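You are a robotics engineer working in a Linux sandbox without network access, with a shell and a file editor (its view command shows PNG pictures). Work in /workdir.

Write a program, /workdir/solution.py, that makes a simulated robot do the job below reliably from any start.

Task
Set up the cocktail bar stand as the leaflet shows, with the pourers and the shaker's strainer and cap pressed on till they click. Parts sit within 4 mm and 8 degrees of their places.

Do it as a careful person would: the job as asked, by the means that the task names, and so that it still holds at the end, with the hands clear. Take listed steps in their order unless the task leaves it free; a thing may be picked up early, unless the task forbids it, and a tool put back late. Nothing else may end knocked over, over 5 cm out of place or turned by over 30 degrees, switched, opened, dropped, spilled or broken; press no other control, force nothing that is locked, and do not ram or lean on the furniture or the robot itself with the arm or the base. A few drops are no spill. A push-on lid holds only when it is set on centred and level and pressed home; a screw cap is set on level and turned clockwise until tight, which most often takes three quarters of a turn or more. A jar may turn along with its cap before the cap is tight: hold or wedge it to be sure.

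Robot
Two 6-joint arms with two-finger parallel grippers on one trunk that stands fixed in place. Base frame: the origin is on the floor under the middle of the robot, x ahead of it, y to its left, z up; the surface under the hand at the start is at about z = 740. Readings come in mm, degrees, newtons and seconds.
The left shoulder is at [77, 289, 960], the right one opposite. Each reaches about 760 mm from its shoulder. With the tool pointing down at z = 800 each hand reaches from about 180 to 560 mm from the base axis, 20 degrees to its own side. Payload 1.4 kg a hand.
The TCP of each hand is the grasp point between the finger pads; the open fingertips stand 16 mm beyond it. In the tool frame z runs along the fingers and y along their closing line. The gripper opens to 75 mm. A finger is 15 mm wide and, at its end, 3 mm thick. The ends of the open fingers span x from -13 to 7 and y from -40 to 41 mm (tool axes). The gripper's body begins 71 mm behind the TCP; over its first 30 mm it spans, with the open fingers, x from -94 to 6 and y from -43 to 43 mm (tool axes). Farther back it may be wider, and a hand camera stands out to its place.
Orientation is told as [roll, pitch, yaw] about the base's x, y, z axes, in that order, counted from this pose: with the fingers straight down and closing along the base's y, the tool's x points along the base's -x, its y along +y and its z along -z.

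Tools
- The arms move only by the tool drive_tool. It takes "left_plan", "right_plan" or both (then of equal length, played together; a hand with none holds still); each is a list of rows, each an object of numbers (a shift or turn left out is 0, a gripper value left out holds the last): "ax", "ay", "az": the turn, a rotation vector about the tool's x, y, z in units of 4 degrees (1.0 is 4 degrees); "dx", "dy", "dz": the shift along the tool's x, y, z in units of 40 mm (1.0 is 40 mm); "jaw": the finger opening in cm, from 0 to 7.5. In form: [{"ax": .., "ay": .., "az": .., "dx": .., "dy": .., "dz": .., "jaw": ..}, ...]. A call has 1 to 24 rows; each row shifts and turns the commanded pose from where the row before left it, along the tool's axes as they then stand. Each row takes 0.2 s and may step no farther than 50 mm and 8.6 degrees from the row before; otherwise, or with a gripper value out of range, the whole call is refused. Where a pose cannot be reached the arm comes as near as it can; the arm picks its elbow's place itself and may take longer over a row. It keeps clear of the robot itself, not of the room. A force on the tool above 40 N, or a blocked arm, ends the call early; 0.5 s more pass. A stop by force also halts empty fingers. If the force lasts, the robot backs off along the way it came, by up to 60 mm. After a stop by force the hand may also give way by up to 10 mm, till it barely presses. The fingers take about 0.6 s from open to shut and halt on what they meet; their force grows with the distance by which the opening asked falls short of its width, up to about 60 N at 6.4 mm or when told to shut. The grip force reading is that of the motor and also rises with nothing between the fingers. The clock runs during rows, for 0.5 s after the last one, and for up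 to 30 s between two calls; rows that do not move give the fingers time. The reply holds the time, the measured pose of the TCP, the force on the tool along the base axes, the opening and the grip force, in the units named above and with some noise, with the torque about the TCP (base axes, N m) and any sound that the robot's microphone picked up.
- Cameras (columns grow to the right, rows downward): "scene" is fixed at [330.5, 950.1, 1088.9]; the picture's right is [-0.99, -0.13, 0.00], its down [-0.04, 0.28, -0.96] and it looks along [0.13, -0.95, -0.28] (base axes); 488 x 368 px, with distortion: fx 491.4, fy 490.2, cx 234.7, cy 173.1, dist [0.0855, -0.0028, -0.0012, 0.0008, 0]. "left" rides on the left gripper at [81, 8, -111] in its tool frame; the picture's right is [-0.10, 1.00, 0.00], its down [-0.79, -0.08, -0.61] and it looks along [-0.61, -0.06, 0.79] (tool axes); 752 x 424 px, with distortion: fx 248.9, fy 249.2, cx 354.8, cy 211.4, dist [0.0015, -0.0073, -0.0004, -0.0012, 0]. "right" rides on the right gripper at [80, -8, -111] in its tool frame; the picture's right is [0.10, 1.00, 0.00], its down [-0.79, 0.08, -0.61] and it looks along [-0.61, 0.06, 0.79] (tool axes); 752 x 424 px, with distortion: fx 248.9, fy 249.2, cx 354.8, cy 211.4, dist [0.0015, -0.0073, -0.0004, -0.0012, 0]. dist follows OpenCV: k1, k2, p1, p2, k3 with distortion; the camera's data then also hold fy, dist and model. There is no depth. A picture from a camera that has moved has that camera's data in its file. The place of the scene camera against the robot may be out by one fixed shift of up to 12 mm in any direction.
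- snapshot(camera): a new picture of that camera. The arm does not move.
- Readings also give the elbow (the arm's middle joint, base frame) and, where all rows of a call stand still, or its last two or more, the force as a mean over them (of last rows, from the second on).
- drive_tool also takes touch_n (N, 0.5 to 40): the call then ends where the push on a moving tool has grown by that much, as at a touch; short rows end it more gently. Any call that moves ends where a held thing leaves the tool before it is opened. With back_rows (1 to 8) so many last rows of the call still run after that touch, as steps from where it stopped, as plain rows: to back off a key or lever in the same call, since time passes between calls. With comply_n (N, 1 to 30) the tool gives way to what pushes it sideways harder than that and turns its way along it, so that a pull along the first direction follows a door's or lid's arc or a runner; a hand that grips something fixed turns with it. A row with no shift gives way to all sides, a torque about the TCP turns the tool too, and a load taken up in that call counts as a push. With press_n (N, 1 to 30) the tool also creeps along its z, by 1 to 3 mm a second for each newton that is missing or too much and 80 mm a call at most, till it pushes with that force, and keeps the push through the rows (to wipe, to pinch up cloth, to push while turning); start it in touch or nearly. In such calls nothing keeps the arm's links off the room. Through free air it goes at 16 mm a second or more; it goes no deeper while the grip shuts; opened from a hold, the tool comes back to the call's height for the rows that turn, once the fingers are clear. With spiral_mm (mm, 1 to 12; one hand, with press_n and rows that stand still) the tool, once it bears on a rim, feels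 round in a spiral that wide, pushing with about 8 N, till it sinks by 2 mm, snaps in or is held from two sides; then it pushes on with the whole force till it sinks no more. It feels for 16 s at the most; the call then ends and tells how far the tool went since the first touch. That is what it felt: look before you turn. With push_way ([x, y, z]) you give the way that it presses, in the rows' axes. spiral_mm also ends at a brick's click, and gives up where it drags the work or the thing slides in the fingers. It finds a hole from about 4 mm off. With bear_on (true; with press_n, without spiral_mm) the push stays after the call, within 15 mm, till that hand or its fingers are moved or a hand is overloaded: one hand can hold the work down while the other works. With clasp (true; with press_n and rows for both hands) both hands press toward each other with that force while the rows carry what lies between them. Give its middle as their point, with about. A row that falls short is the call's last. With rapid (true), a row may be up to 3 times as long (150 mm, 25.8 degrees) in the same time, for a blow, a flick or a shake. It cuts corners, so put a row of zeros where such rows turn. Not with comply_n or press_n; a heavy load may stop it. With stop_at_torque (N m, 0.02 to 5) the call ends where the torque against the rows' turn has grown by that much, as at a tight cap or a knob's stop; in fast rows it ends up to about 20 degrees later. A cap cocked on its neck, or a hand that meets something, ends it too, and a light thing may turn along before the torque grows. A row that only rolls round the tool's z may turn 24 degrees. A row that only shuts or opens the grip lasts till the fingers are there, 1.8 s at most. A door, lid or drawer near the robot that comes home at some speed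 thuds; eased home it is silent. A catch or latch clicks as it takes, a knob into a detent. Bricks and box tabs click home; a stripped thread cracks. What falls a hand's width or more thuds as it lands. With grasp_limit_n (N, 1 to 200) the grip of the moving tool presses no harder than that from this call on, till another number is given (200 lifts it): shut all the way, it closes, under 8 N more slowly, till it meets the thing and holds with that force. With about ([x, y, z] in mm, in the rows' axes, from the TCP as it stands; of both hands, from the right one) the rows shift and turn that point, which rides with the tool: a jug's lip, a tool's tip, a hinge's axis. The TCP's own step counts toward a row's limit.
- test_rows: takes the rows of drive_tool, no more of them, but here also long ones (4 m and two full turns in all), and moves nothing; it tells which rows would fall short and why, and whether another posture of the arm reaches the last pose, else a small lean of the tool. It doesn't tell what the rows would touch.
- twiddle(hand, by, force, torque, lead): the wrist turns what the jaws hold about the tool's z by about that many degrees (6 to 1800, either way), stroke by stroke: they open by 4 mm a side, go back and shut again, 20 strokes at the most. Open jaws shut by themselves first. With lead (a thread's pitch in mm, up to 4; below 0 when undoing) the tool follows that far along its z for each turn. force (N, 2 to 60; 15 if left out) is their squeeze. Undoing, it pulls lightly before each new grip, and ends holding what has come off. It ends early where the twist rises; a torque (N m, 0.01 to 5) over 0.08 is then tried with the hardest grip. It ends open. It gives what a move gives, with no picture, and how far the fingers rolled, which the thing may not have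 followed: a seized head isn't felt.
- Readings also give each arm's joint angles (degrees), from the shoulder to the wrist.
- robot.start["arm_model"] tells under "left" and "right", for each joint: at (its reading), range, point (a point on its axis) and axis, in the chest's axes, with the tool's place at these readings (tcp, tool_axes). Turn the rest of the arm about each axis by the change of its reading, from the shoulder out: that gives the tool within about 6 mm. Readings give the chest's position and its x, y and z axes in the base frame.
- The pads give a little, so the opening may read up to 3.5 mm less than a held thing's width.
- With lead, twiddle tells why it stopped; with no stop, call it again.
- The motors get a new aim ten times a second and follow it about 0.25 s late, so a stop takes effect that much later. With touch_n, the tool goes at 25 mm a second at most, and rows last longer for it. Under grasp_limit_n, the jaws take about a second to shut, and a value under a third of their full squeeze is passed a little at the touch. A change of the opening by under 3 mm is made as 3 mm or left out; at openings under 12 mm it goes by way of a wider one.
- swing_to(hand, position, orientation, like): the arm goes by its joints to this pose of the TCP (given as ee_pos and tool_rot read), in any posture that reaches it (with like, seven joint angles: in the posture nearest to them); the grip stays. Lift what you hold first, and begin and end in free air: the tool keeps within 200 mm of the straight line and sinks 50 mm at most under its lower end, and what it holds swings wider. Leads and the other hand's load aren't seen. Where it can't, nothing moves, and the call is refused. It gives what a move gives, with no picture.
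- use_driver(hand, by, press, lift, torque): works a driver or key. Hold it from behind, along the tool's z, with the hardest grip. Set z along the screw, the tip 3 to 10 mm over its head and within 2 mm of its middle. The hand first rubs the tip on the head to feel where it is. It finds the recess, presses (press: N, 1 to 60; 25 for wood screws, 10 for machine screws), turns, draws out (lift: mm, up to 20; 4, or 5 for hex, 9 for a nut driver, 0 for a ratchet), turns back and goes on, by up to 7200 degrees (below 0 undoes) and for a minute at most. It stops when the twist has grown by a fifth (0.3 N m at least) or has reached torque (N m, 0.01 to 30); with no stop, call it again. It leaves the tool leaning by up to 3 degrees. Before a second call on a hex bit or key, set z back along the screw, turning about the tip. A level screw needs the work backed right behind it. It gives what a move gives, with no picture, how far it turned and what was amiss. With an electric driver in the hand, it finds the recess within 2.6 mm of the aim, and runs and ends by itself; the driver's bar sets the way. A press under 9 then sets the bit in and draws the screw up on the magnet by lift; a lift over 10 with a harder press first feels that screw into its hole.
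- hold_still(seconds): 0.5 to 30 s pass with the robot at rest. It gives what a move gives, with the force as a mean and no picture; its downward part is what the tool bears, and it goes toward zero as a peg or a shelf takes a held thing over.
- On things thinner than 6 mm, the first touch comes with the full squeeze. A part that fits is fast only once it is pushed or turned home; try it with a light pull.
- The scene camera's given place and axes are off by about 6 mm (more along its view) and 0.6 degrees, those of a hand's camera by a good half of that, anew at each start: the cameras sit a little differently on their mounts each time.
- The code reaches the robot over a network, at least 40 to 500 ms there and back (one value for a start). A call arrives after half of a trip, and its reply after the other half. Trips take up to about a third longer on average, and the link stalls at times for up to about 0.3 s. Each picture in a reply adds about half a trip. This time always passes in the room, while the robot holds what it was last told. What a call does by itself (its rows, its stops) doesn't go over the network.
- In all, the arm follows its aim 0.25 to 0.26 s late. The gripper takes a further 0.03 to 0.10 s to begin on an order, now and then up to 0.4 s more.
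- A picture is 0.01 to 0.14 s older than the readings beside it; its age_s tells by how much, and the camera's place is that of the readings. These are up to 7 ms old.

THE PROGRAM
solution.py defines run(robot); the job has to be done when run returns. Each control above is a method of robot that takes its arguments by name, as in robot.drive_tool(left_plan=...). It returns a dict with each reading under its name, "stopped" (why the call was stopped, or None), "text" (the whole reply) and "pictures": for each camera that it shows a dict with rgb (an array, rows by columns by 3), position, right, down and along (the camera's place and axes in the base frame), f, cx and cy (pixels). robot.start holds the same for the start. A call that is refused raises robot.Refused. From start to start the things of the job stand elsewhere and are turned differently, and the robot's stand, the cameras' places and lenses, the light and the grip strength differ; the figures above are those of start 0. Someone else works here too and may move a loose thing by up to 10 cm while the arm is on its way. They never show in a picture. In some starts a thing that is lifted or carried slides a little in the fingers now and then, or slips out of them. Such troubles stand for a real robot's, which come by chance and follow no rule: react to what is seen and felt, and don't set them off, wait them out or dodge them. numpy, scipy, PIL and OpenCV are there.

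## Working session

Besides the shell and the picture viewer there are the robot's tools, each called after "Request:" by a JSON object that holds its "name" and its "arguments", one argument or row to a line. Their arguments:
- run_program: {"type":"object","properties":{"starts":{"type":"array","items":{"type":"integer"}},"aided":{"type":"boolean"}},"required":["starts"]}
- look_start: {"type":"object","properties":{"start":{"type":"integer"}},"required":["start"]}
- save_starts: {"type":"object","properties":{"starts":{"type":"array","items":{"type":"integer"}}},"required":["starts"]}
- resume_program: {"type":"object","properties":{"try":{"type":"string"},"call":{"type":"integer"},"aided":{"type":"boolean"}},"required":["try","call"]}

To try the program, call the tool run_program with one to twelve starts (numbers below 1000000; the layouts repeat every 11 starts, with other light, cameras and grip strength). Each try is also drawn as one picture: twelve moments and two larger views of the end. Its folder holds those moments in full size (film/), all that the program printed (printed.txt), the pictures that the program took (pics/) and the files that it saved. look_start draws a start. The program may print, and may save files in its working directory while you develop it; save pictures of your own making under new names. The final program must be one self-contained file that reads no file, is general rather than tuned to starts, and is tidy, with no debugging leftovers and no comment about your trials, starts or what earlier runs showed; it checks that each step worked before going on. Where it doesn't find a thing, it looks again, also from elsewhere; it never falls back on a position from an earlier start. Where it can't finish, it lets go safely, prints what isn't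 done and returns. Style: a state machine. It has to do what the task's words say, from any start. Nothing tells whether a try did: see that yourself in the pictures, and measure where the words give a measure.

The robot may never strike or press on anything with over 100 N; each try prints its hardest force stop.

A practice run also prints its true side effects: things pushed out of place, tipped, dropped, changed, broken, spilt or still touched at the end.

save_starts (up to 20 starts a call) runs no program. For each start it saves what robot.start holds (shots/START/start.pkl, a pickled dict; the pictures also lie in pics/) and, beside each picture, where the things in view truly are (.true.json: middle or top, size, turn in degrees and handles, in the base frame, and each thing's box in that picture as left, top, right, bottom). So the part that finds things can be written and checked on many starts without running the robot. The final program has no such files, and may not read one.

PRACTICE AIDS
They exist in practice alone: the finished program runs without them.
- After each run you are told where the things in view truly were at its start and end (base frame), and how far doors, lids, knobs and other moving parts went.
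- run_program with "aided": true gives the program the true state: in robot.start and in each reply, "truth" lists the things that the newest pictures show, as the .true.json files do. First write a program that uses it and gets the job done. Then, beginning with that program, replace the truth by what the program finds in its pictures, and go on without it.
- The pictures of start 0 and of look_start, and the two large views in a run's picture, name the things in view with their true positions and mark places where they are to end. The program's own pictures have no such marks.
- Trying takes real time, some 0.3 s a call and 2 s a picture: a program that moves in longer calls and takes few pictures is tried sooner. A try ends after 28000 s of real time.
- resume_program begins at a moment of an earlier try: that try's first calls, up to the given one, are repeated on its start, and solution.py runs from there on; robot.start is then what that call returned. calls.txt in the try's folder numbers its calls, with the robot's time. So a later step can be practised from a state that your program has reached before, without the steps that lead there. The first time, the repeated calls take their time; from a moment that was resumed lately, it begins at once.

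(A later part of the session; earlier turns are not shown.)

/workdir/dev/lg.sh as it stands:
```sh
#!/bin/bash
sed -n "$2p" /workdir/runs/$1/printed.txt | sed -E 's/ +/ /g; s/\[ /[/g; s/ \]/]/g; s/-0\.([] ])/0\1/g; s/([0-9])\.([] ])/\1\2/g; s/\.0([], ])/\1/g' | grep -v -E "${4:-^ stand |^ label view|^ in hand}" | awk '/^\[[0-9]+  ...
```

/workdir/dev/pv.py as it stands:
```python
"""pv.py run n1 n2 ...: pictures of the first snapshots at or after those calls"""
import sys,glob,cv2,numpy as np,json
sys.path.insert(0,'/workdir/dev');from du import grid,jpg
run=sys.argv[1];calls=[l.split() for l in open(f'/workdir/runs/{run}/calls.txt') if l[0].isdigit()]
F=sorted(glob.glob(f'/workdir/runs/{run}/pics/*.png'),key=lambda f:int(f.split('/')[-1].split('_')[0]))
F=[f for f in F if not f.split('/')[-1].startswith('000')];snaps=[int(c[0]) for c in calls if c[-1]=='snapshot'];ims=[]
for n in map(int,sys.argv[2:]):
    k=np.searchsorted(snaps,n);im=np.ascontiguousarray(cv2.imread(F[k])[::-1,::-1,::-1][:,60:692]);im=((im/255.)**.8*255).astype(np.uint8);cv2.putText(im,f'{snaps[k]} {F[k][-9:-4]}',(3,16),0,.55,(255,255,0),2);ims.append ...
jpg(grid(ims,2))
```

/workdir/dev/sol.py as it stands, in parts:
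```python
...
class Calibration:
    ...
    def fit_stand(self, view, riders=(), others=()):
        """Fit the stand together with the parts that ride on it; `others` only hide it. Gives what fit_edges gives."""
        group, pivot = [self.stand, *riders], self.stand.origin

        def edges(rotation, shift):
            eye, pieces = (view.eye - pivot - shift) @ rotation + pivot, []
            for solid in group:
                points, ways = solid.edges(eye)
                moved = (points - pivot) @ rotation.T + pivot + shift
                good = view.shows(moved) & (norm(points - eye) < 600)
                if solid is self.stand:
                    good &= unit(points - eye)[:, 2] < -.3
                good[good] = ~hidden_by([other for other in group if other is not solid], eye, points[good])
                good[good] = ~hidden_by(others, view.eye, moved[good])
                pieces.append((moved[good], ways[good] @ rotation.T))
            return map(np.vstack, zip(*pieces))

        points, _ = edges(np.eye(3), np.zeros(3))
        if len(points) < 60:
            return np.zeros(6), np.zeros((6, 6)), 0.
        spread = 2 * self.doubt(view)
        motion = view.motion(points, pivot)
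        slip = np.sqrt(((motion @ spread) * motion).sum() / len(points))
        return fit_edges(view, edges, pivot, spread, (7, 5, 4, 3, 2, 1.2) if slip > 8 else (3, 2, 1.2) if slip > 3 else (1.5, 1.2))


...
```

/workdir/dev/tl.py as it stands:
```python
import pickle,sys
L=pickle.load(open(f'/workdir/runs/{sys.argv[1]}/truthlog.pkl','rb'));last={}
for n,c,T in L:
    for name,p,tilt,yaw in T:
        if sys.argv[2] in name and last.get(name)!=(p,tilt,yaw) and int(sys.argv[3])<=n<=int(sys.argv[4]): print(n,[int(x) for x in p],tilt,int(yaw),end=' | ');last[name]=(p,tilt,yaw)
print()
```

Request:
{"name": "run_program", "arguments": {
  "starts": [29,32,20,27,13,14],
  "aided": true
}}

```text
start 29: the program ran to its end; ended at 2281 s after 1221 calls; force stops 0; side effects: none; picture: runs/043_start29/film.png
truly, at the start (base frame, mm): orange bitters bottle middle [357.0, -38.0, 787.0], turned 77.0 degrees; green bitters bottle middle [454.0, 409.0, 787.0], turned -166.0 degrees; red bitters bottle middle [493.0, 290.0, 787.0], turned 93.0 degrees; olive pick middle [579.0, -303.0, 789.0], turned -95.0 degrees; olive pick middle [575.0, -347.0, 789.0], turned -95.0 degrees; olive pick middle [646.0, -156.0, 789.0], turned -95.0 degrees; olive pick middle [639.0, -201.0, 789.0], turned -95.0 degrees; steel stirrer middle [638.0, -264.0, 819.0], turned -95.0 degrees; wooden muddler middle [630.0, -330.0, 815.0], turned -95.0 degrees; olive jar middle [300.0, 66.0, 774.0], turned -106.0 degrees; steel jigger middle [316.0, 365.0, 765.0], turned -80.0 degrees; shaker tin middle [638.0, 0.0, 790.0], turned -155.0 degrees; brass pourer middle [380.0, -357.0, 750.0], turned -73.0 degrees; brass pourer middle [657.0, -378.0, 750.0], turned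 39.0 degrees; brass pourer middle [463.0, -415.0, 750.0], turned 110.0 degrees; shaker strainer middle [366.0, -191.0, 762.0], turned 172.0 degrees
truly, at the end (base frame, mm): orange bitters bottle middle [536.0, 172.0, 803.0], turned -86.0 degrees; green bitters bottle middle [535.0, 108.0, 803.0], turned -88.0 degrees; red bitters bottle middle [535.0, 44.0, 803.0], turned -93.0 degrees; olive pick middle [460.0, 84.0, 791.0], turned 99.0 degrees; olive pick middle [462.0, 188.0, 791.0], turned -63.0 degrees; olive pick middle [461.0, 119.0, 791.0], turned -75.0 degrees; olive pick middle [459.0, 153.0, 791.0], turned -46.0 degrees; steel stirrer middle [463.0, -27.0, 819.0], turned -62.0 degrees; wooden muddler middle [538.0, -10.0, 819.0], turned -66.0 degrees; olive jar middle [461.0, 26.0, 792.0], turned -44.0 degrees; steel jigger middle [458.0, -75.0, 785.0], turned 162.0 degrees; shaker tin middle [608.0, 59.0, 766.0], turned 7.0 degrees; brass pourer middle [536.0, 172.0, 861.0], turned -121.0 degrees; brass pourer middle [535.0, 44.0, 861.0], turned -125.0 degrees; brass pourer middle [535.0, 108.0, 861.0], turned -145.0 degrees; shaker strainer middle [366.0, -191.0, 762.0], turned 172.0 degrees
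cks {'orange pourer': 2, 'red pourer': 4, 'tin': 9, 'jar': 1, 'pick 1': 1} calls 1221 clock 2280.8
.............................................................................................................................................................................................................................................................................................................................................................................................................................................................................................................................................................................................................................................................................................................................................................................................................................................................................................................................................................................................................................................................................................................................................................................................................................................................................................................................................................................................................................................................................................................................................................................................................................................................................................................................................................................................................................................................................................................................................................................................................................................................................................................................................................................................................................................................................................................................................................................................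...................................................................................................

start 32: the program ran to its end; ended at 3261 s after 1902 calls; force stops 0; side effects: none; picture: runs/043_start32/film.png
truly, at the start (base frame, mm): orange bitters bottle middle [367.0, 387.0, 787.0], turned -39.0 degrees; green bitters bottle middle [438.0, 485.0, 787.0], turned -44.0 degrees; red bitters bottle middle [378.0, 200.0, 787.0], turned 178.0 degrees; olive pick middle [562.0, -281.0, 789.0], turned -94.0 degrees; olive pick middle [559.0, -325.0, 789.0], turned -94.0 degrees; olive pick middle [626.0, -133.0, 789.0], turned -94.0 degrees; olive pick middle [620.0, -178.0, 789.0], turned -94.0 degrees; steel stirrer middle [620.0, -240.0, 819.0], turned -94.0 degrees; wooden muddler middle [613.0, -307.0, 815.0], turned -94.0 degrees; olive jar middle [533.0, 385.0, 774.0], turned -87.0 degrees; steel jigger middle [612.0, 431.0, 765.0], turned -168.0 degrees; shaker tin middle [409.0, -2.0, 790.0], turned 15.0 degrees; brass pourer middle [408.0, 54.0, 750.0], turned -3.0 degrees; brass pourer middle [702.0, -257.0, 750.0], turned 174.0 degrees; shaker strainer middle [381.0, -124.0, 762.0], turned -33.0 degrees; shaker cap middle [488.0, -348.0, 752.0], turned 14.0 degrees
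truly, at the end (base frame, mm): orange bitters bottle middle [575.0, 217.0, 803.0], turned 56.0 degrees; green bitters bottle middle [584.0, 159.0, 803.0], turned -88.0 degrees; red bitters bottle middle [584.0, 94.0, 803.0], turned -84.0 degrees; olive pick middle [510.0, 170.0, 791.0], turned -34.0 degrees; olive pick middle [509.0, 135.0, 791.0], turned -60.0 degrees; olive pick middle [507.0, 236.0, 791.0], turned -44.0 degrees; olive pick middle [506.0, 203.0, 791.0], turned 79.0 degrees; steel stirrer middle [506.0, 19.0, 819.0], turned -56.0 degrees; wooden muddler middle [587.0, 41.0, 819.0], turned -1.0 degrees; olive jar middle [510.0, 76.0, 792.0], turned -125.0 degrees; steel jigger middle [508.0, -26.0, 785.0], turned 162.0 degrees; shaker tin middle [584.0, -19.0, 808.0], turned 7.0 degrees; brass pourer middle [584.0, 159.0, 861.0], turned -108.0 degrees; brass pourer middle [651.0, -17.0, 750.0], turned 2.0 degrees; brass pourer middle [584.0, 94.0, 861.0], turned 74.0 degrees; shaker strainer middle [584.0, -19.0, 871.0], turned -49.0 degrees
50 mem 668
setbacks {'orange': 10, 'red pourer': 3, 'cap': 1, 'pick 2': 1} calls 1902 clock 3260.8
.....................................................................................................................................................................................................................................................................................................................................................................................................................................................................................................................................................................................................................................................................................................................................................................................................................................................................................................................................................................................................................................................................................................................................................................................................................................................................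...........................................................................................................................................................................................................................................................................................................................................................................................................................................................................................................................................................................................................................................................................................................................................................................................................................................................................................................................................................................................................................................................................................................................................................................................................................

start 20: the program ran to its end; ended at 2994 s after 1594 calls; force stops 0; side effects: none; picture: runs/043_start20/film.png
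truly, at the start (base frame, mm): orange bitters bottle middle [453.0, 463.0, 787.0], turned 104.0 degrees; green bitters bottle middle [372.0, 318.0, 787.0], turned -135.0 degrees; red bitters bottle middle [335.0, 91.0, 787.0], turned -91.0 degrees; olive pick middle [587.0, -285.0, 789.0], turned -89.0 degrees; olive pick middle [588.0, -329.0, 789.0], turned -89.0 degrees; olive pick middle [639.0, -132.0, 789.0], turned -89.0 degrees; olive pick middle [637.0, -177.0, 789.0], turned -89.0 degrees; steel stirrer middle [642.0, -239.0, 819.0], turned -89.0 degrees; wooden muddler middle [641.0, -306.0, 815.0], turned -89.0 degrees; olive jar middle [327.0, 443.0, 774.0], turned 16.0 degrees; steel jigger middle [487.0, 373.0, 765.0], turned -8.0 degrees; shaker tin middle [458.0, -116.0, 790.0], turned -97.0 degrees; brass pourer middle [394.0, -21.0, 750.0], turned 161.0 degrees; brass pourer middle [368.0, -77.0, 750.0], turned 84.0 degrees; brass pourer middle [608.0, -51.0, 750.0], turned 121.0 degrees; shaker strainer middle [285.0, -243.0, 762.0], turned 9.0 degrees
truly, at the end (base frame, mm): orange bitters bottle middle [535.0, 222.0, 803.0], turned -91.0 degrees; green bitters bottle middle [535.0, 158.0, 803.0], turned -89.0 degrees; red bitters bottle middle [535.0, 94.0, 803.0], turned -90.0 degrees; olive pick middle [461.0, 235.0, 791.0], turned -47.0 degrees; olive pick middle [461.0, 203.0, 791.0], turned -49.0 degrees; olive pick middle [461.0, 135.0, 791.0], turned -80.0 degrees; olive pick middle [462.0, 170.0, 791.0], turned -55.0 degrees; steel stirrer middle [463.0, 25.0, 819.0], turned -36.0 degrees; wooden muddler middle [538.0, 40.0, 819.0], turned -48.0 degrees; olive jar middle [461.0, 76.0, 792.0], turned -93.0 degrees; steel jigger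 middle [457.0, -26.0, 785.0], turned -41.0 degrees; shaker tin middle [533.0, -20.0, 808.0], turned -117.0 degrees; brass pourer middle [535.0, 158.0, 861.0], turned 95.0 degrees; brass pourer middle [535.0, 222.0, 861.0], turned -114.0 degrees; brass pourer middle [535.0, 94.0, 861.0], turned -136.0 degrees; shaker strainer middle [686.0, 231.0, 762.0], turned 156.0 degrees

setbacks {'green pourer': 2, 'red pourer': 3, 'strainer': 9, 'jigger': 1} calls 1594 clock 2993.8
..................................................................................................................................................................................................................................................................................................................................................................................................................................................................................................................................................................................................................................................................................................................................................................................................................................................................................................................................................................................................................................................................................................................................................................................................................................................................................................................................................................................................................................................................................................................................................................................................................................................................................................................................................................................................................................................................................................................................................................................................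..............................................................................................................................................................................................................................................................................................................................................................................................................................................................................................

start 27: the program ran to its end; ended at 2645 s after 1237 calls; force stops 0; side effects: none; picture: runs/043_start27/film.png
truly, at the start (base frame, mm): orange bitters bottle middle [570.0, 417.0, 787.0], turned 128.0 degrees; green bitters bottle middle [617.0, 310.0, 787.0], turned -66.0 degrees; red bitters bottle middle [245.0, 432.0, 787.0], turned -77.0 degrees; olive pick middle [540.0, -225.0, 789.0], turned -88.0 degrees; olive pick middle [541.0, -269.0, 789.0], turned -88.0 degrees; olive pick middle [590.0, -71.0, 789.0], turned -88.0 degrees; olive pick middle [589.0, -117.0, 789.0], turned -88.0 degrees; steel stirrer middle [594.0, -179.0, 819.0], turned -88.0 degrees; wooden muddler middle [594.0, -246.0, 815.0], turned -88.0 degrees; olive jar middle [352.0, 392.0, 774.0], turned -126.0 degrees; steel jigger middle [341.0, 123.0, 765.0], turned 110.0 degrees; shaker tin middle [336.0, 29.0, 790.0], turned -84.0 degrees; brass pourer middle [452.0, -334.0, 750.0], turned -156.0 degrees; brass pourer middle [496.0, -228.0, 750.0], turned 179.0 degrees; brass pourer middle [501.0, -54.0, 750.0], turned 48.0 degrees; shaker strainer middle [378.0, -61.0, 762.0], turned -4.0 degrees
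truly, at the end (base frame, mm): orange bitters bottle middle [535.0, 272.0, 803.0], turned -88.0 degrees; green bitters bottle middle [536.0, 209.0, 803.0], turned -89.0 degrees; red bitters bottle middle [536.0, 144.0, 803.0], turned -90.0 degrees; olive pick middle [461.0, 219.0, 791.0], turned -63.0 degrees; olive pick middle [431.0, 215.0, 775.0], turned -53.0 degrees; olive pick middle [461.0, 286.0, 791.0], turned -79.0 degrees; olive pick middle [461.0, 252.0, 791.0], turned -45.0 degrees; steel stirrer middle [459.0, 75.0, 819.0], turned -56.0 degrees; wooden muddler middle [538.0, 90.0, 819.0], turned -103.0 degrees; olive jar middle [461.0, 126.0, 792.0], turned 133.0 degrees; steel jigger middle [457.0, 24.0, 785.0], turned 60.0 degrees; shaker tin middle [534.0, 30.0, 808.0], turned -45.0 degrees; brass pourer middle [535.0, 272.0, 861.0], turned -105.0 degrees; brass pourer middle [536.0, 144.0, 861.0], turned 175.0 degrees; brass pourer middle [536.0, 209.0, 861.0], turned -34.0 degrees; shaker strainer middle [534.0, 30.0, 871.0], turned 34.0 degrees
acks {'red': 1, 'green pourer': 2, 'muddler': 1, 'pick 3': 1, 'pick 4': 9} calls 1237 clock 2645.3
...............................................................................................................................................................................................................................................................................................................................................................................................................................................................................................................................................................................................................................................................................................................................................................................................................................................................................................................................................................................................................................................................................................................................................................................................................................................................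.................................................................................................................................................................................................................................................................................................................................................................................................................................................................................................................................................................................................................................................................................................................................................................................................................................................................................................................................................................................................................................................................................................................................................................................................................................

start 13: the program ran to its end; ended at 3771 s after 1703 calls; force stops 1, the hardest at 100 N; side effects: none; picture: runs/043_start13/film.png
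truly, at the start (base frame, mm): orange bitters bottle middle [666.0, 161.0, 787.0], turned -50.0 degrees; green bitters bottle middle [360.0, 241.0, 787.0], turned 96.0 degrees; red bitters bottle middle [492.0, 320.0, 787.0], turned -82.0 degrees; olive pick middle [518.0, -436.0, 789.0], turned -93.0 degrees; olive pick middle [515.0, -480.0, 789.0], turned -93.0 degrees; olive pick middle [580.0, -287.0, 789.0], turned -93.0 degrees; olive pick middle [575.0, -332.0, 789.0], turned -93.0 degrees; steel stirrer middle [575.0, -394.0, 819.0], turned -93.0 degrees; wooden muddler middle [570.0, -461.0, 815.0], turned -93.0 degrees; olive jar middle [287.0, 53.0, 774.0], turned 136.0 degrees; steel jigger middle [614.0, 237.0, 765.0], turned 87.0 degrees; shaker tin middle [717.0, -386.0, 790.0], turned 153.0 degrees; brass pourer middle [344.0, -106.0, 750.0], turned 7.0 degrees; brass pourer middle [608.0, -44.0, 750.0], turned -24.0 degrees; brass pourer middle [460.0, -450.0, 750.0], turned -95.0 degrees; shaker strainer middle [288.0, -212.0, 762.0], turned 37.0 degrees
truly, at the end (base frame, mm): orange bitters bottle middle [533.0, 73.0, 803.0], turned -89.0 degrees; green bitters bottle middle [533.0, 9.0, 803.0], turned -90.0 degrees; red bitters bottle middle [534.0, -55.0, 803.0], turned -89.0 degrees; olive pick middle [458.0, 88.0, 791.0], turned -53.0 degrees; olive pick middle [459.0, 54.0, 791.0], turned -39.0 degrees; olive pick middle [460.0, 20.0, 791.0], turned -39.0 degrees; olive pick middle [457.0, -16.0, 791.0], turned -92.0 degrees; steel stirrer middle [462.0, -124.0, 819.0], turned 60.0 degrees; wooden muddler middle [536.0, -109.0, 819.0], turned -79.0 degrees; olive jar middle [460.0, -73.0, 792.0], turned -123.0 degrees; steel jigger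 middle [457.0, -175.0, 785.0], turned 69.0 degrees; shaker tin middle [564.0, -138.0, 797.0], turned 133.0 degrees; brass pourer middle [533.0, 9.0, 861.0], turned 64.0 degrees; brass pourer middle [534.0, -55.0, 861.0], turned 84.0 degrees; brass pourer middle [533.0, 73.0, 861.0], turned -154.0 degrees; shaker strainer middle [288.0, -212.0, 762.0], turned 37.0 degrees
: 4, 'green pourer': 4, 'red pourer': 3, 'tin': 9, 'jar': 2, 'stirrer': 1} calls 1703 clock 3770.7
......................................................................................................................................................................................................................................................................................................................................................................................................................................................................................................................................................................................................................................................................................................................................................................................................................................................................................................................................................................................................................................................................................................................................................................................................................................................................................................................................................................................................................................................................................................................................................................................................................................................................................................................................................................................................................................................................................................................................................................................................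..........................................................................................................................................................................................................................................................................................................................................................................................................................................................................................

start 14: the program ran to its end; ended at 3465 s after 1686 calls; force stops 0; side effects: none; picture: runs/043_start14/film.png
truly, at the start (base frame, mm): orange bitters bottle middle [393.0, 351.0, 787.0], turned 3.0 degrees; green bitters bottle middle [200.0, 181.0, 787.0], turned -129.0 degrees; red bitters bottle middle [560.0, 339.0, 787.0], turned -73.0 degrees; olive pick middle [445.0, -367.0, 789.0], turned -100.0 degrees; olive pick middle [437.0, -410.0, 789.0], turned -100.0 degrees; olive pick middle [524.0, -226.0, 789.0], turned -100.0 degrees; olive pick middle [514.0, -271.0, 789.0], turned -100.0 degrees; steel stirrer middle [507.0, -332.0, 819.0], turned -100.0 degrees; wooden muddler middle [493.0, -398.0, 815.0], turned -100.0 degrees; olive jar middle [287.0, -44.0, 774.0], turned -32.0 degrees; steel jigger middle [392.0, 291.0, 765.0], turned -176.0 degrees; shaker tin middle [244.0, -221.0, 790.0], turned -120.0 degrees; brass pourer middle [619.0, -443.0, 750.0], turned -124.0 degrees; brass pourer middle [557.0, -98.0, 750.0], turned -24.0 degrees; brass pourer middle [327.0, -151.0, 750.0], turned 180.0 degrees; shaker strainer middle [649.0, -310.0, 762.0], turned 164.0 degrees
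truly, at the end (base frame, mm): orange bitters bottle middle [488.0, 123.0, 803.0], turned -89.0 degrees; green bitters bottle middle [487.0, 60.0, 803.0], turned -91.0 degrees; red bitters bottle middle [487.0, -5.0, 803.0], turned -90.0 degrees; olive pick middle [412.0, 71.0, 791.0], turned -60.0 degrees; olive pick middle [421.0, -83.0, 777.0], turned -60.0 degrees; steel stirrer middle [414.0, -74.0, 819.0], turned -91.0 degrees; wooden muddler middle [488.0, -59.0, 819.0], turned -41.0 degrees; olive jar middle [414.0, -22.0, 792.0], turned 13.0 degrees; steel jigger middle [409.0, -125.0, 785.0], turned 164.0 degrees; shaker tin middle [485.0, -119.0, 808.0], turned -99.0 degrees; brass pourer middle [487.0, -5.0, 861.0], turned -85.0 degrees; brass pourer middle [487.0, 60.0, 861.0], turned -66.0 degrees; brass pourer middle [488.0, 123.0, 861.0], turned -107.0 degrees; shaker strainer middle [485.0, -119.0, 871.0], turned 166.0 degrees; shaker cap middle [485.0, -119.0, 893.0], turned -24.0 degrees; banded pack of coasters middle [540.0, -530.0, 752.0], turned -90.0 degrees
 pourer': 4, 'strainer': 1, 'cap': 6, 'jar': 1, 'muddler': 3, 'pick 4': 9} calls 1686 clock 3464.5
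................................................................................................................................................................................................................................................................................................................................................................................................................................................................................................................................................................................................................................................................................................................................................................................................................................................................................................................................................................................................................................................................................................................................................................................................................................................................................................................................................................................................................................................................................................................................................................................................................................................................................................................................................................................................................................................................................................................................................................................................................................................................................................................................................................................................................................................................................................................................................................................................................................................................................................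
```

```bash
cd /workdir/runs; for s in 29 32 20 27 13 14; do echo "== $s"; grep -nE "^TROUBLE|^DROP|^CRASH|^Not done" 043_start$s/printed.txt | sed -E 's/TROUBLE //; s/stopped in row.*hand\): //; s/; the commanded.*//; s/\(the readings.*//; s/the part //; s/ +/ /g' | awk -F: '{k=$2":"$3; if(k==p){n++}else{if(p!="")printf "%s%s; ",l,(n>1?" x"n:""); l=$0;n=1;p=k}}END{print l}' | cut -c1-1700; done
```

```text
== 29
168:orange pourer: there is no room to work in x2; 369:red pourer: is not where it was x2; 390:red pourer: the fingers did not close on the part x2; 494:DROP tin [652. -14.1 810.6]; 495:tin: forced drop; 509:tin: no arm can take the part x8; 605:DROP jar [319.9 89.5 784.9]; 606:jar: forced drop; 740:DROP pick 1 [470.1 247.4 918.5]; 742:pick 1: forced drop; 932:Not done: tin, strainer, cap
== 32
41:DROP orange [366.4 361.5 826.6]; 43:orange: forced drop; 79:orange: is not where it was x2; 444:orange: the label does not come to the front x6; 689:red pourer: the hand did not get down to the part; 738:red pourer: the stand has been moved; 770:red pourer: there is no room to work in; 919:DROP cap [578.9 -16.6 918.8]; 920:cap: forced drop; 1251:DROP pick 2 [454.5 182.9 883.9]; 1253:pick 2: forced drop; 1440:orange: is not where it was; 1448:Not done: orange, orange pourer
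== 20
240:DROP green pourer [527.6 83.6 900.3]; 241:green pourer: forced drop; 276:green pourer: there is no room to work in; 354:red pourer: is not where it was; 358:red pourer: is lost; 371:red pourer: the hand did not get down to the part; 497:DROP strainer [541.8 3. 937.3]; 498:strainer: forced drop; 512:strainer: no arm can take the part x8; 574:DROP jigger [455.9 101.2 858.8]; 575:jigger: forced drop; 1081:Not done: strainer, cap
== 27
122:DROP red [516.4 107.3 936.9]; 124:red: forced drop; 291:green pourer: is not where it was; 295:green pourer: is lost; 675:DROP muddler [ 637.6 -248.5 876. ]; 677:muddler: forced drop; 815:DROP pick 3 [387.7 152.9 894.8]; 817:pick 3: forced drop; 878:pick 4: no arm can take the part x9; 981:Not done: pick 4
== 13
30:orange pourer: is not where it was; 196:DROP orange pourer [370.2 -73. 872.8]; 198:orange pourer: forced drop; 223:orange pourer: there is no room to work in x2; 313:green pourer: the hand did not get down to the part x2; 335:green pourer: the force on the tool passed its limit at 100 N ; 339:green pourer: is lost; 461:red pourer: there is no room to work in x2; 481:red pourer: the held thing left the tool; 574:DROP tin [ 525.5 -174.3 782. ]; 575:tin: forced drop; 581:tin: is lost; 595:tin: the fingers did not close on the part x7; 707:jar: is not where it was; 711:jar: is lost; 758:DROP stirrer [ 600.2 -359.1 844.5]; 759:stirrer: forced drop; 1203:Not done: tin, strainer, cap
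== 14
337:red pourer: there is no room to work in x4; 499:strainer: the hand did not get down to the part; 563:DROP cap [520.2 -86.8 940.2]; 565:cap: forced drop; 581:cap: the hand did not get down to the part x4; 618:cap: is lost; 721:DROP jar [352.2 -26.6 837.5]; 722:jar: forced drop; 826:DROP muddler [584.1 -61.9 846.6]; 828:muddler: forced drop; 884:muddler: is not where it was x2; 1051:pick 4: is not where it was; 1055:pick 4: is lost; 1078:DROP pick 4 [404.2 -28.3 921.7]; 1080:pick 4: forced drop; 1090:pick 4: no arm can take the part x6; 1256:Not done: pick 4
```

```bash
cd /workdir/dev; cat > l.sh <<'E'
#!/bin/bash
./lg.sh $1 $2 ${3:-300} "^ stand |^ label view|^ in hand|^ rim|follow stand F${4:+|$4}" | sed -E "s/! call [0-9]+ drive_tool \{'stopped'[^}]*\}//g; s/; the commanded[^|]*//; s/stopped in row [0-9]+ \([a-z]+ hand\)://" | grep -v -E "^[0-9]+ (lift|inspect|withdraw|after_slip|try_again):$"
E
chmod +x l.sh; ./l.sh 043_start13 305,345; grep -n "limit at 100" ../runs/043_start13/printed.txt | cut -c1-420 | head -1; ./l.sh 043_start13 566,660 | head -22
```

```text
 label error 0.8 T[-7, 2, 0] z[756, 851] tilt0 yaw-89 stand -0.3 |
405 plan:green pourer cost 28 right axis [1 0 0] at [364.1 20.9 749.1] |
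405 approach: sight [0.8 1.2 -0.2] [0 -0.1 -0.2] 0.5 T[-3, 0, 1] z[737, 763] tilt90 yaw104.0 |
409 grasp: at grip [-3.7 5.6 64.4] [2.7 1.2 0.4] |TROUBLE green pourer: the hand did not get down to the part |
416 make_sure: make sure 0.98 [-1.2 -0.1 -1.9] T[-2, 0, 3] z[737, 763] tilt90 yaw104.0 |
424 plan:green pourer cost 33.4 right axis [1 0 -0.1] at [363.7 22.1 747.1] |
424 approach: sight [1.4 1.4 0.2] [0.1 -0.4 -0.9] 0.56 T[-3, -1, 3] z[737, 763] tilt90 yaw104.0 |
426 grasp: at grip [-20.7 -10.7 51.1] [-1.6 4.5 0.7] |TROUBLE green pourer: the hand did not get down to the part |
433 make_sure: make sure 1.13 [-2.1 -2 0.5] T[-1, 1, 2] z[737, 763] tilt90 yaw104.0 |
442 plan:green pourer cost 30.1 left axis [1 0 0] at [362.9 21.4 747.8] |
442 approach: sight [0.9 -1 0] [0 -0.2 1.3] 0.49 T[-2, 2, 2] z[737, 763] tilt90 yaw104.0 |
446 grasp: ! call 452 drive_tool {'stopped': ' the force on the tool passed its limit at 100 N (the readings are from after the stop)
456 make_sure: make sure 0 [0 0 0] T[-65, 5, 2] z[737, 763] tilt90 yaw106.0 |TROUBLE green pourer: the part is lost |
463 search: candidate pourer [300.4 23.2 749.8] [-1 -0.3 0] 1.2 T[-1, 2, 0] z[737, 763] tilt90 yaw106.0 | confirmed 1.28 [299.6 23.9 750.2] [-1 -0.3 0] T[-1, 1, 0] z[737, 763] tilt90 yaw106.0 |
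334:   ! call 452 drive_tool {'stopped': 'stopped in row 2 (left hand): the force on the tool passed its limit at 100 N (the readings are from after the stop); the commanded pose is now the measured one', 'stopped in row 2 (left hand)': 'the force on the tool passed its limit at 100 N (the readings are from after the stop); the commanded pose is now the measured one'}

719 grasp: at grip [0.6 -0.6 0.4] [0.4 -0.6 0] | closed 54.2 54.8 |
724 lift: held [-2.3 1.2 0.8] [-0.4 -0.8 0.6] T[0, 1, 4] z[740, 842] tilt2 yaw153.0 |
726 carry: put cost 1 [537.1 -171.1 758] [0 0 1] |DROP tin [525.5 -174.3 782] |TROUBLE tin: forced drop |
735 make_sure: make sure 0 [0 0 0] T[20, 37, -11] z[758, 836] tilt87 yaw141.0 |TROUBLE tin: the part is lost |
741 search: candidate tin [576.5 -114.6 795.8] [-0.7 -0.7 0] 0.73 T[-20, -19, 1] z[758, 836] tilt87 yaw141.0 | confirmed 0.75 [562 -132.3 795] [-0.7 -0.7 0] T[-5, -2, 2] z[758, 836] tilt87 yaw141.0 |
759 plan:tin cost 17.4 right axis [0.9 0 -0.4] at [562 -132.3 795] |
759 approach: sight [-1 -1.1 0.5] [0.3 -0.2 8.2] 0.19 T[-4, -1, 1] z[758, 836] tilt87 yaw141.0 |
761 grasp: at grip [-2.8 -1.8 -4.1] [-0.6 0.9 -0.3] | closed 47.7 54.8 |TROUBLE tin: the fingers did not close on the part |
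771 make_sure: make sure 0.84 [0.7 0.8 -1.2] T[-5, 0, 3] z[758, 836] tilt87 yaw143.0 |
778 plan:tin cost 19.5 right axis [0.9 0 -0.4] at [561.6 -132.5 794.3] |
778 approach: sight [-0.4 1.5 0] [0.1 -0.1 -0.7] 0.28 T[-4, -2, 3] z[758, 836] tilt87 yaw143.0 |
780 grasp: at grip [-0.3 0 -1.7] [0.3 0.2 0.1] | closed 47.5 54.8 |TROUBLE tin: the fingers did not close on the part |
788 make_sure: make sure 0.89 [2 -1.7 -0.5] T[-6, 0, 3] z[758, 836] tilt87 yaw142.0 |
796 plan:tin cost 18 right axis [0.9 0 -0.4] at [563.3 -132.7 793.7] |
796 approach: sight [-2.2 3.7 -0.5] [-0.1 0.1 0] 0.27 T[-4, -4, 4] z[758, 836] tilt87 yaw142.0 |
798 grasp: at grip [-0.9 0 -2.4] [0.1 0.2 0.5] | closed 48.2 54.8 |TROUBLE tin: the fingers did not close on the part |
805 make_sure: make sure 0.82 [-1 -1.8 2.1] T[-3, -1, 2] z[758, 836] tilt87 yaw142.0 |
811 plan:tin cost 17.8 right axis [0.9 0 -0.4] at [560 -130.8 795.4] |
811 approach: sight [-0.3 1.9 -0.6] [-0.2 0.2 -1.7] 0.27 T[-3, -3, 2] z[758, 836] tilt87 yaw142.0 |
815 grasp: at grip [-1.5 0.3 0.1] [0.2 0.3 0.2] | closed 48.2 54.8 |TROUBLE tin: the fingers did not close on the part |
825 make_sure: make sure 0.77 [1.2 -0.2 -0.1] T[-5, -2, 2] z[758, 836] tilt87 yaw140.0 |
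```

```bash
cd /workdir/dev; sed -n '445,457p' ../runs/043_start13/calls.txt | tr '\n' ';'; echo; python3 tl.py 043_start13 jar 300 470 | cut -c1-700; python3 tl.py 043_start13 pourer 440 458 | cut -c1-1200;  python3 pv.py 043_start13 407 418 444 457
```

```text
445 1162.5 s drive_tool;446 1162.9 s snapshot;447 1166.5 s drive_tool;448 1169.6 s drive_tool;449 1171.9 s drive_tool;450 1174.2 s drive_tool;451 1176.5 s drive_tool;452 1177.7 s drive_tool;453 1178.8 s swing_to;454 1179.9 s drive_tool;455 1181.0 s drive_tool;456 1183.3 s drive_tool;457 1187.7 s drive_tool;
300 [359, 63, 774] 0 136 | 428 [359, 64, 774] 0 136 | 447 [359, 63, 774] 0 136 | 449 [359, 63, 775] 1 137 | 450 [359, 62, 775] 2 137 | 451 [359, 61, 775] 3 137 | 452 [307, 77, 764] 90 -166 | 453 [304, 77, 764] 90 -166 | 454 [301, 76, 764] 90 -166 | 455 [302, 76, 763] 90 -166 | 
440 [362, 22, 750] 90 104 | 440 [608, -44, 750] 90 -24 | 440 [533, 73, 861] 0 -154 | 441 [362, 22, 750] 90 104 | 441 [608, -44, 750] 90 -24 | 441 [533, 73, 861] 0 -154 | 442 [362, 22, 750] 90 104 | 442 [608, -44, 750] 90 -24 | 442 [533, 73, 861] 0 -154 | 443 [362, 22, 750] 90 104 | 443 [608, -44, 750] 90 -24 | 443 [533, 73, 861] 0 -154 | 444 [362, 22, 750] 90 104 | 444 [608, -44, 750] 90 -24 | 444 [533, 73, 861] 0 -154 | 445 [362, 22, 750] 90 104 | 445 [608, -44, 750] 90 -24 | 445 [533, 73, 861] 0 -154 | 446 [362, 22, 750] 90 104 | 446 [608, -44, 750] 90 -24 | 446 [533, 73, 861] 0 -154 | 447 [362, 22, 750] 90 104 | 447 [608, -44, 750] 90 -24 | 447 [533, 73, 861] 0 -154 | 448 [362, 22, 750] 90 104 | 448 [608, -44, 750] 90 -24 | 448 [533, 73, 861] 0 -154 | 449 [362, 22, 750] 90 104 | 449 [608, -44, 750] 90 -24 | 449 [533, 73, 861] 0 -154 | 450 [362, 22, 750] 90 104 | 450 [608, -44, 750] 90 -24 | 450 [533, 73, 861] 0 -154 | 451 [362, 22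, 750] 90 104 | 451 [608, -44, 750] 90 -24 | 451 [533, 73, 861] 0 -154 | 452 [299, 26, 750] 90 106 | 452 [608, -44, 750] 90 -24 | 452 [533, 73, 861] 0 -154 | 453 [299, 25, 750] 90 106 | 453 [608, -44, 750] 90 -24 | 453 [533, 73, 861] 0 -154 | 454 [299, 
```

View /workdir/v/a.jpg

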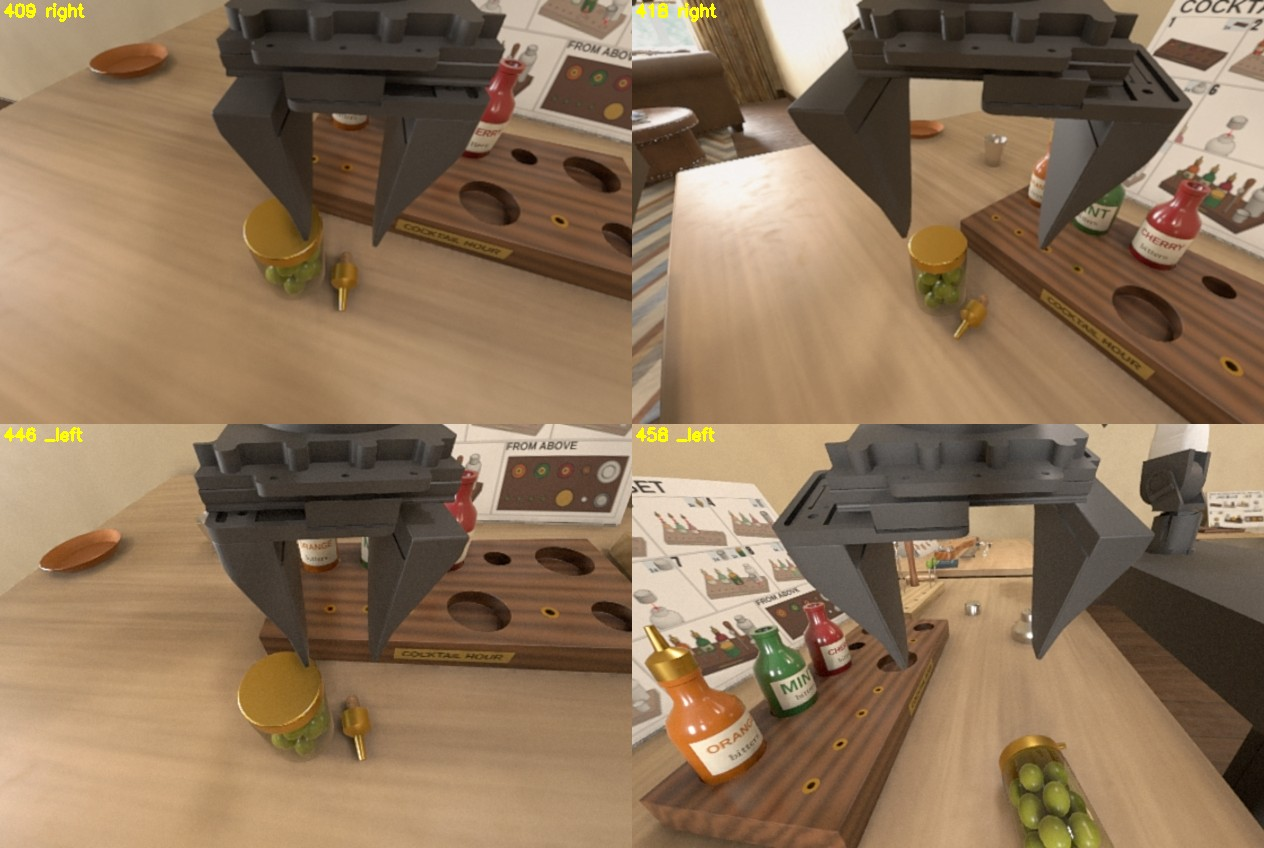

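```bash
cd /workdir/dev; python3 tl.py 043_start13 jar 1 300 | cut -c1-300; echo; ./l.sh 043_start29 494,510 330; ./l.sh 043_start20 497,513 330;  ./l.sh 043_start27 815,880 300 "^ tip|^ peck|^ sight|^ foot" | grep -E "DROP|search|plan|make_sure"; ./l.sh 043_start14 1040,1092 330 "^ tip|^ peck|^ sight|^ foot"| grep -E "DROP|search|plan|make_sure"; tail -n 60 ../runs/043_start14/printed.txt | grep -E "review" | cut -c1-110
```

```text
1 [287, 53, 774] 0 136 | 205 [359, 63, 774] 0 136 | 

DROP tin [652 -14.1 810.6] |TROUBLE tin: forced drop |
610 search: candidate tin [797.4 -137.1 765.8] [-0.3 1 0] 0.57 T[-189, 196, 0] z[725, 806] tilt88 yaw7.0 | confirmed 0.65 [824.2 -82.5 765] [-1 0 0] T[-216, 142, 1] z[725, 806] tilt88 yaw7.0 | candidate tin [654.8 110.8 765.8] [-0.7 -0.7 0] 0.42 T[-47, -52, 0] z[725, 806] tilt88 yaw7.0 | confirmed 0.31 [612.2 125.2 768.3] [0.1 -
643 plan:tin cost inf left axis [0.3 0 -0.9] at [598.1 57.4 770.1] |TROUBLE tin: no arm can take the part |
DROP strainer [541.8 3 937.3] |TROUBLE strainer: forced drop |
704 search: candidate strainer [648.9 54.9 766.8] [0.9 0 -0.4] 0.39 T[37, 176, -5] z[715, 810] tilt117 yaw156.0 | confirmed 0 [648.9 54.9 766.8] [0.9 0 -0.4] T[37, 176, -5] z[715, 810] tilt117 yaw156.0 | candidate strainer [666.7 133.9 766.8] [0.8 -0.5 -0.4] 0.37 T[19, 97, -5] z[715, 810] tilt117 yaw156.0 | confirmed 0 [666.7 13
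753 plan:strainer cost inf left axis [0.3 0 -0.9] at [689.4 245.9 761.4] |TROUBLE strainer: no arm can take the part |
DROP pick 3 [387.7 152.9 894.8] | ! call 1007 drive_tool {'heard': 'thud'} |TROUBLE pick 3: forced drop |
1012 search: candidate pick [425 208.6 773.4] [0.7 0.7 0.1] 2.66 T[6, 6, 2] z[760, 790] tilt83 yaw-53.0 | confirmed 1.29 [423.9 209.3 773.9] [0.7 0.7 0.1] T[7, 6, 1] z[760, 790] tilt83 yaw-53.0 |
1032 plan:pick 3 cost 6.2 right axis [-0.7 0 -0.7] at [528.6 -232.4 789.2] |
1116 plan:pick 4 cost inf left axis [0 0 -1] at [423.9 209.3 773.9] |TROUBLE pick 4: no arm can take the part |
1116 make_sure:
1379 plan:pick 4 cost 7.1 right axis [-0.6 0 -0.8] at [202.1 159.6 788.6] |
1384 make_sure: make sure 0 [0 0 0] T[209, -23, 2] z[746, 837] tilt2 yaw-90.0 |TROUBLE pick 4: the part is lost |
1391 search: candidate pick [434.1 127.6 774.6] [0.2 1 0.1] 0.96 T[-23, 9, 16] z[746, 837] tilt2 yaw-90.0 | confirmed 0 [434.1 127.6 774.6] [0.2 1 0.1] T[-23, 9, 16] z[746, 837] tilt2 yaw-90.0 | candidate pick [406.5 11.6 774.6] [-0.3 -0.9 0.1] 0.8 T[6, 59, 16] z[745, 837] tilt3 yaw-60.0 | confirmed 0.69 [407.8 18.4 773.5] [-0.1
1478 plan:pick 4 cost 3.4 right axis [-0.3 0 -0.9] at [530.6 -229.4 787.7] |
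1487 carry: put cost 2.6 [418.9 31.6 746] [0 0 1] |DROP pick 4 [404.2 -28.3 921.7] | ! call 1490 drive_tool {'heard': 'thud'} |TROUBLE pick 4: forced drop |
1495 search: candidate pick [429.9 -84.6 774.6] [0.9 0.3 0.1] 2.53 T[-9, 2, 2] z[764, 790] tilt86 yaw-60.0 | confirmed 1.22 [430.1 -83.9 774.9] [0.9 0.4 0.1] T[-9, 1, 2] z[764, 790] tilt86 yaw-60.0 |
1515 plan:pick 4 cost inf left axis [0 0 -1] at [430.1 -83.9 774.9] |TROUBLE pick 4: no arm can take the part |
1518 make_sure:
[1647 3346s] review
  review orange 2.03 [-0.4 -0.7 -0.2] T[-7, 3, 0] z[756.0, 851.0] tilt0 yaw-89.0
  review pick 2 2.1 [-0.9  1.4  1. ] T[-7, 5, 0] z[745.0, 837.0] tilt3 yaw-50.0
  review pick 3 2.14 [0.8 1.  0.3] T[-7, 5, 0] z[745.0, 837.0] tilt3 yaw-60.0
  review red 2.65 [-1.2 -0.3  0.8] T[-8, 4, 0] z[756.0, 851.0] tilt0 yaw-90.0
  review orange pourer 1.92 [ 1.4  0.7 -0.7] T[-7, 3, -1] z[838.0, 883.0] tilt0 yaw-107.0
  review green 2.49 [-1.   0.7  0. ] T[-8, 4, 0] z[756.0, 851.0] tilt0 yaw-91.0
  review green pourer 2.0 [-0.8  0.1 -0.3] T[-8, 4, -1] z[838.0, 883.0] tilt0 yaw-66.0
  review pick 1 2.38 [-1.7 -1.1 -0.1] T[-8, 3, 0] z[746.0, 837.0] tilt2 yaw-90.0
  review tin 0.7 [0.8 0.1 0.2] T[-7, 4, 0] z[758.0, 858.0] tilt0 yaw-99.0
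  review jigger 1.14 [-1.7 -0.8  0.2] T[-7, 3, 0] z[760.0, 810.0] tilt0 yaw164.0
  review stirrer 0.97 [ 5.   0.3 -4.4] T[-4, 6, 0] z[744.0, 895.0] tilt4 yaw-91.0
  review red pourer 1.86 [-0.2 -0.2  0. ] T[-8, 4, -1] z[838.0, 883.0] tilt0 yaw-85.0
  review strainer 0.64 [ 1.  -0.1 -2. ] T[-7, 4, 0] z[849.0, 894.0] tilt0 yaw166.0
  review cap 1.18 [-1.7  1.6 -1.2] 
  review jar 3.18 [ 0.1 -1.   1.2] T[-6, 4, 0] z[758.0, 826.0] tilt0 yaw13.0
  review muddler 2.5 [-4.  -2.   1.2] T[-7, 5, 0] z[748.0, 890.0] tilt180 yaw-41.0
[1673 3412s] review
  review orange 2.36 [-0.6 -0.9 -0.1] T[-7, 3, 0] z[756.0, 851.0] tilt0 yaw-89.0
  review pick 2 2.1 [2.4 0.7 0.6] T[-7, 5, 0] z[745.0, 837.0] tilt3 yaw-50.0
  review pick 3 1.98 [-0.5  1.   0.2] T[-7, 5, 0] z[745.0, 837.0] tilt3 yaw-60.0
  review red 2.4 [ 0.2  0.2 -0.7] T[-8, 4, 0] z[756.0, 851.0] tilt0 yaw-90.0
  review orange pourer 1.95 [ 0.6  0.5 -1. ] T[-7, 3, -1] z[838.0, 883.0] tilt0 yaw-107.0
  review green 2.79 [-1.4  0.1 -0.1] T[-8, 4, 0] z[756.0, 851.0] tilt0 yaw-91.0
  review green pourer 2.16 [-0.5  0.1 -0.6] T[-8, 4, -1] z[838.0, 883.0] tilt0 yaw-66.0
  review pick 1 1.96 [-1.2 -1.3 -1.2] T[-8, 3, 0] z[746.0, 837.0] tilt2 yaw-90.0
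  review tin 0.97 [ 0.1 -0.1  0. ] T[-7, 4, 0] z[758.0, 858.0] tilt0 yaw-99.0
  review jigger 1.49 [-0.6 -0.4  1.1] T[-7, 3, 0] z[760.0, 810.0] tilt0 yaw164.0
  review stirrer 0.8 [ 6.8  0.2 -0.4] T[-4, 6, 0] z[744.0, 895.0] tilt4 yaw-91.0
  review red pourer 1.93 [-0.1 -0.2 -0.9] T[-8, 4, -1] z[838.0, 883.0] tilt0 yaw-85.0
  review strainer 0.62 [ 1.2  0.1 -0.5] T[-7, 4, 0] z[849.0, 894.0] tilt0 yaw166.0
  review cap 1.1 [-1.8  1.5 -0.7] 
  review jar 3.51 [ 0.9 -0.6  1.4] T[-6, 4, 0] z[758.0, 826.0] tilt0 yaw13.0
  review muddler 1.95 [ 2.7 -0.6  0.7] T[-8, 4, 0] z[748.0, 890.0] tilt180 yaw-41.0
```

```bash
cd /workdir/dev; ./l.sh 043_start32 41,135 300 | head -30; python3 tl.py 043_start32 orange 120 330 | cut -c1-900
```

```text
DROP orange [366.4 361.5 826.6] | ! call 114 drive_tool {'heard': 'thud'} |TROUBLE orange: forced drop |
119 search: candidate orange [315.8 328.4 759.8] [0.5 0.9 0] 0.95 T[-11, -25, -1] z[731, 786] tilt92 yaw-34.0 | confirmed 1.38 [320.4 327.3 756.6] [0.5 0.9 0.1] T[-15, -24, 2] z[731, 786] tilt92 yaw-34.0 |
136 plan:orange cost 16.2 left axis [-0.9 0 -0.5] at [320.4 327.3 756.6] |
136 approach: sight [-3 1.4 -0.4] [0.3 -0.2 -1.8] 0.44 T[-12, -26, 3] z[731, 786] tilt92 yaw-34.0 |
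138 grasp: at grip [1 -0.3 -0.7] [-0.1 0 0.2] | closed 39 39.6 |
143 lift: held [1.4 0.6 -1] [-0.1 0.3 0.2] T[-12, -26, 2] z[746, 802] tilt92 yaw-34.0 |
145 carry: put cost 14.7 [343.3 460.1 740] [0 0 1] |
148 set_down: held [-0.3 0.6 -0.3] [-0.4 0 0.6] T[-4, 1, -28] z[738, 838] tilt174 yaw-157.0 | set down [7.1 -5.8 27.5] [0 0.1 1] |
155 inspect: sight [-0.9 -3.7 0.7] [0 0 0] 0.19 T[-12, 8, 0] z[740, 835] tilt180 yaw-158.0 |
156 plan: sight none 192 [-14.5 9.9] | sight [-4 4.6 -0.1] [0 0 0] 0.09 T[-8, 3, 0] z[740, 835] tilt180 yaw-158.0 |orange cost 9.9 left axis [0.2 0 -1] at [347.6 454.3 788.2] |
162 approach: sight none 156 [-17.1 17] |TROUBLE orange: the part is not where it was |
167 make_sure: make sure 0.61 [-7.8 0.5 -0.4] T[-4, 7, 0] z[740, 835] tilt180 yaw-158.0 |
173 plan: sight [1.4 1.2 0.3] [0 0 0] 0.33 T[-5, 6, 0] z[740, 835] tilt180 yaw-158.0 | sight none 186 [-12.3 13.9] |orange cost 5 left axis [-0.5 0 -0.9] at [339.8 454.8 787.7] |
180 approach: sight none 192 [-3.5 17.8] |TROUBLE orange: the part is not where it was |
185 make_sure: make sure 0.83 [-6.5 13.9 8.5] T[3, -7, -8] z[740, 835] tilt180 yaw-158.0 |
194 plan: sight [2.5 -5.9 -0.5] [0 0 0] 0.26 T[0, -1, -8] z[740, 835] tilt180 yaw-158.0 | sight [-3.8 9.9 0] [0.1 0 0] 0.24 T[7, -17, -8] z[740, 835] tilt180 yaw-158.0 |orange cost 3.5 left axis [-0.5 0 -0.9] at [333.2 468.7 796.3] |
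199 approach: sight [1.3 8.8 0.1] [0 -0.1 0] 0.23 T[1, -16, -8] z[740, 835] tilt180 yaw-158.0 |
201 grasp: at grip [1.2 0.7 0.7] [0.1 0.1 -0.2] | closed 37.2 39.6 |
211 lift: held [-5.7 -0.7 -2.6] [0.5 -0.5 -0.3] T[0, -18, -13] z[775, 871] tilt179 yaw-158.0 |
213 carry: put cost 2.3 [584.3 222.9 756] [0 0 1] |
216 insert: held [-0.3 -0.7 -0.3] [0.3 -0.1 -0.1] T[-14, 7, -13] z[774, 870] tilt178 yaw95.0 | touch 9.4 way 1 [0 -1 18.3] |
223 insert: held [-2 -0.3 -3.1] [0.1 0 0] T[-11, 8, -14] z[770, 870] tilt174 yaw94.0 | touch 4.5 way -1 [2.2 1.2 13.3] |
232 insert: SLID 1.5 [10.4 0.4 19.3] | held [9 1.1 15.9] [-0.7 1.1 0.4] T[-13, 9, 13] z[774, 876] tilt171 yaw94.0 | touch 1.3 way 1 [-1.5 -0.4 -3] | held [-1.4 0.2 -2.9] [-0.3 0.2 0.2] T[-15, 9, 6] z[772, 868] tilt179 yaw94.0 | foot [7.4 0.8 -4.2] [-4.8, 0.8, 5.1] |
120 [305, 303, 759] 92 -34 | 144 [307, 304, 774] 92 -34 | 146 [308, 304, 774] 92 -34 | 147 [283, 413, 837] 133 -133 | 148 [339, 459, 788] 174 -157 | 150 [342, 459, 788] 172 -157 | 152 [343, 459, 788] 171 -157 | 154 [339, 461, 788] 176 -158 | 155 [336, 462, 788] 180 -158 | 211 [335, 462, 788] 179 -158 | 212 [332, 461, 823] 179 -158 | 214 [331, 460, 823] 179 -158 | 215 [515, 379, 938] 177 142 | 216 [567, 234, 822] 179 95 | 217 [567, 234, 822] 178 95 | 218 [564, 237, 820] 174 95 | 219 [568, 235, 820] 172 94 | 221 [568, 234, 820] 173 94 | 222 [569, 234, 820] 173 94 | 223 [563, 235, 820] 174 94 | 225 [571, 231, 820] 171 94 | 227 [572, 230, 820] 171 94 | 228 [573, 230, 820] 171 94 | 229 [575, 229, 819] 172 94 | 230 [576, 229, 819] 172 94 | 232 [574, 229, 825] 171 94 | 233 [573, 229, 825] 171 94 | 234 [555, 234, 820] 174 94 | 235 [558, 233, 821] 173 94 | 236 [562, 233, 824] 172 93 | 237 [565, 2
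```

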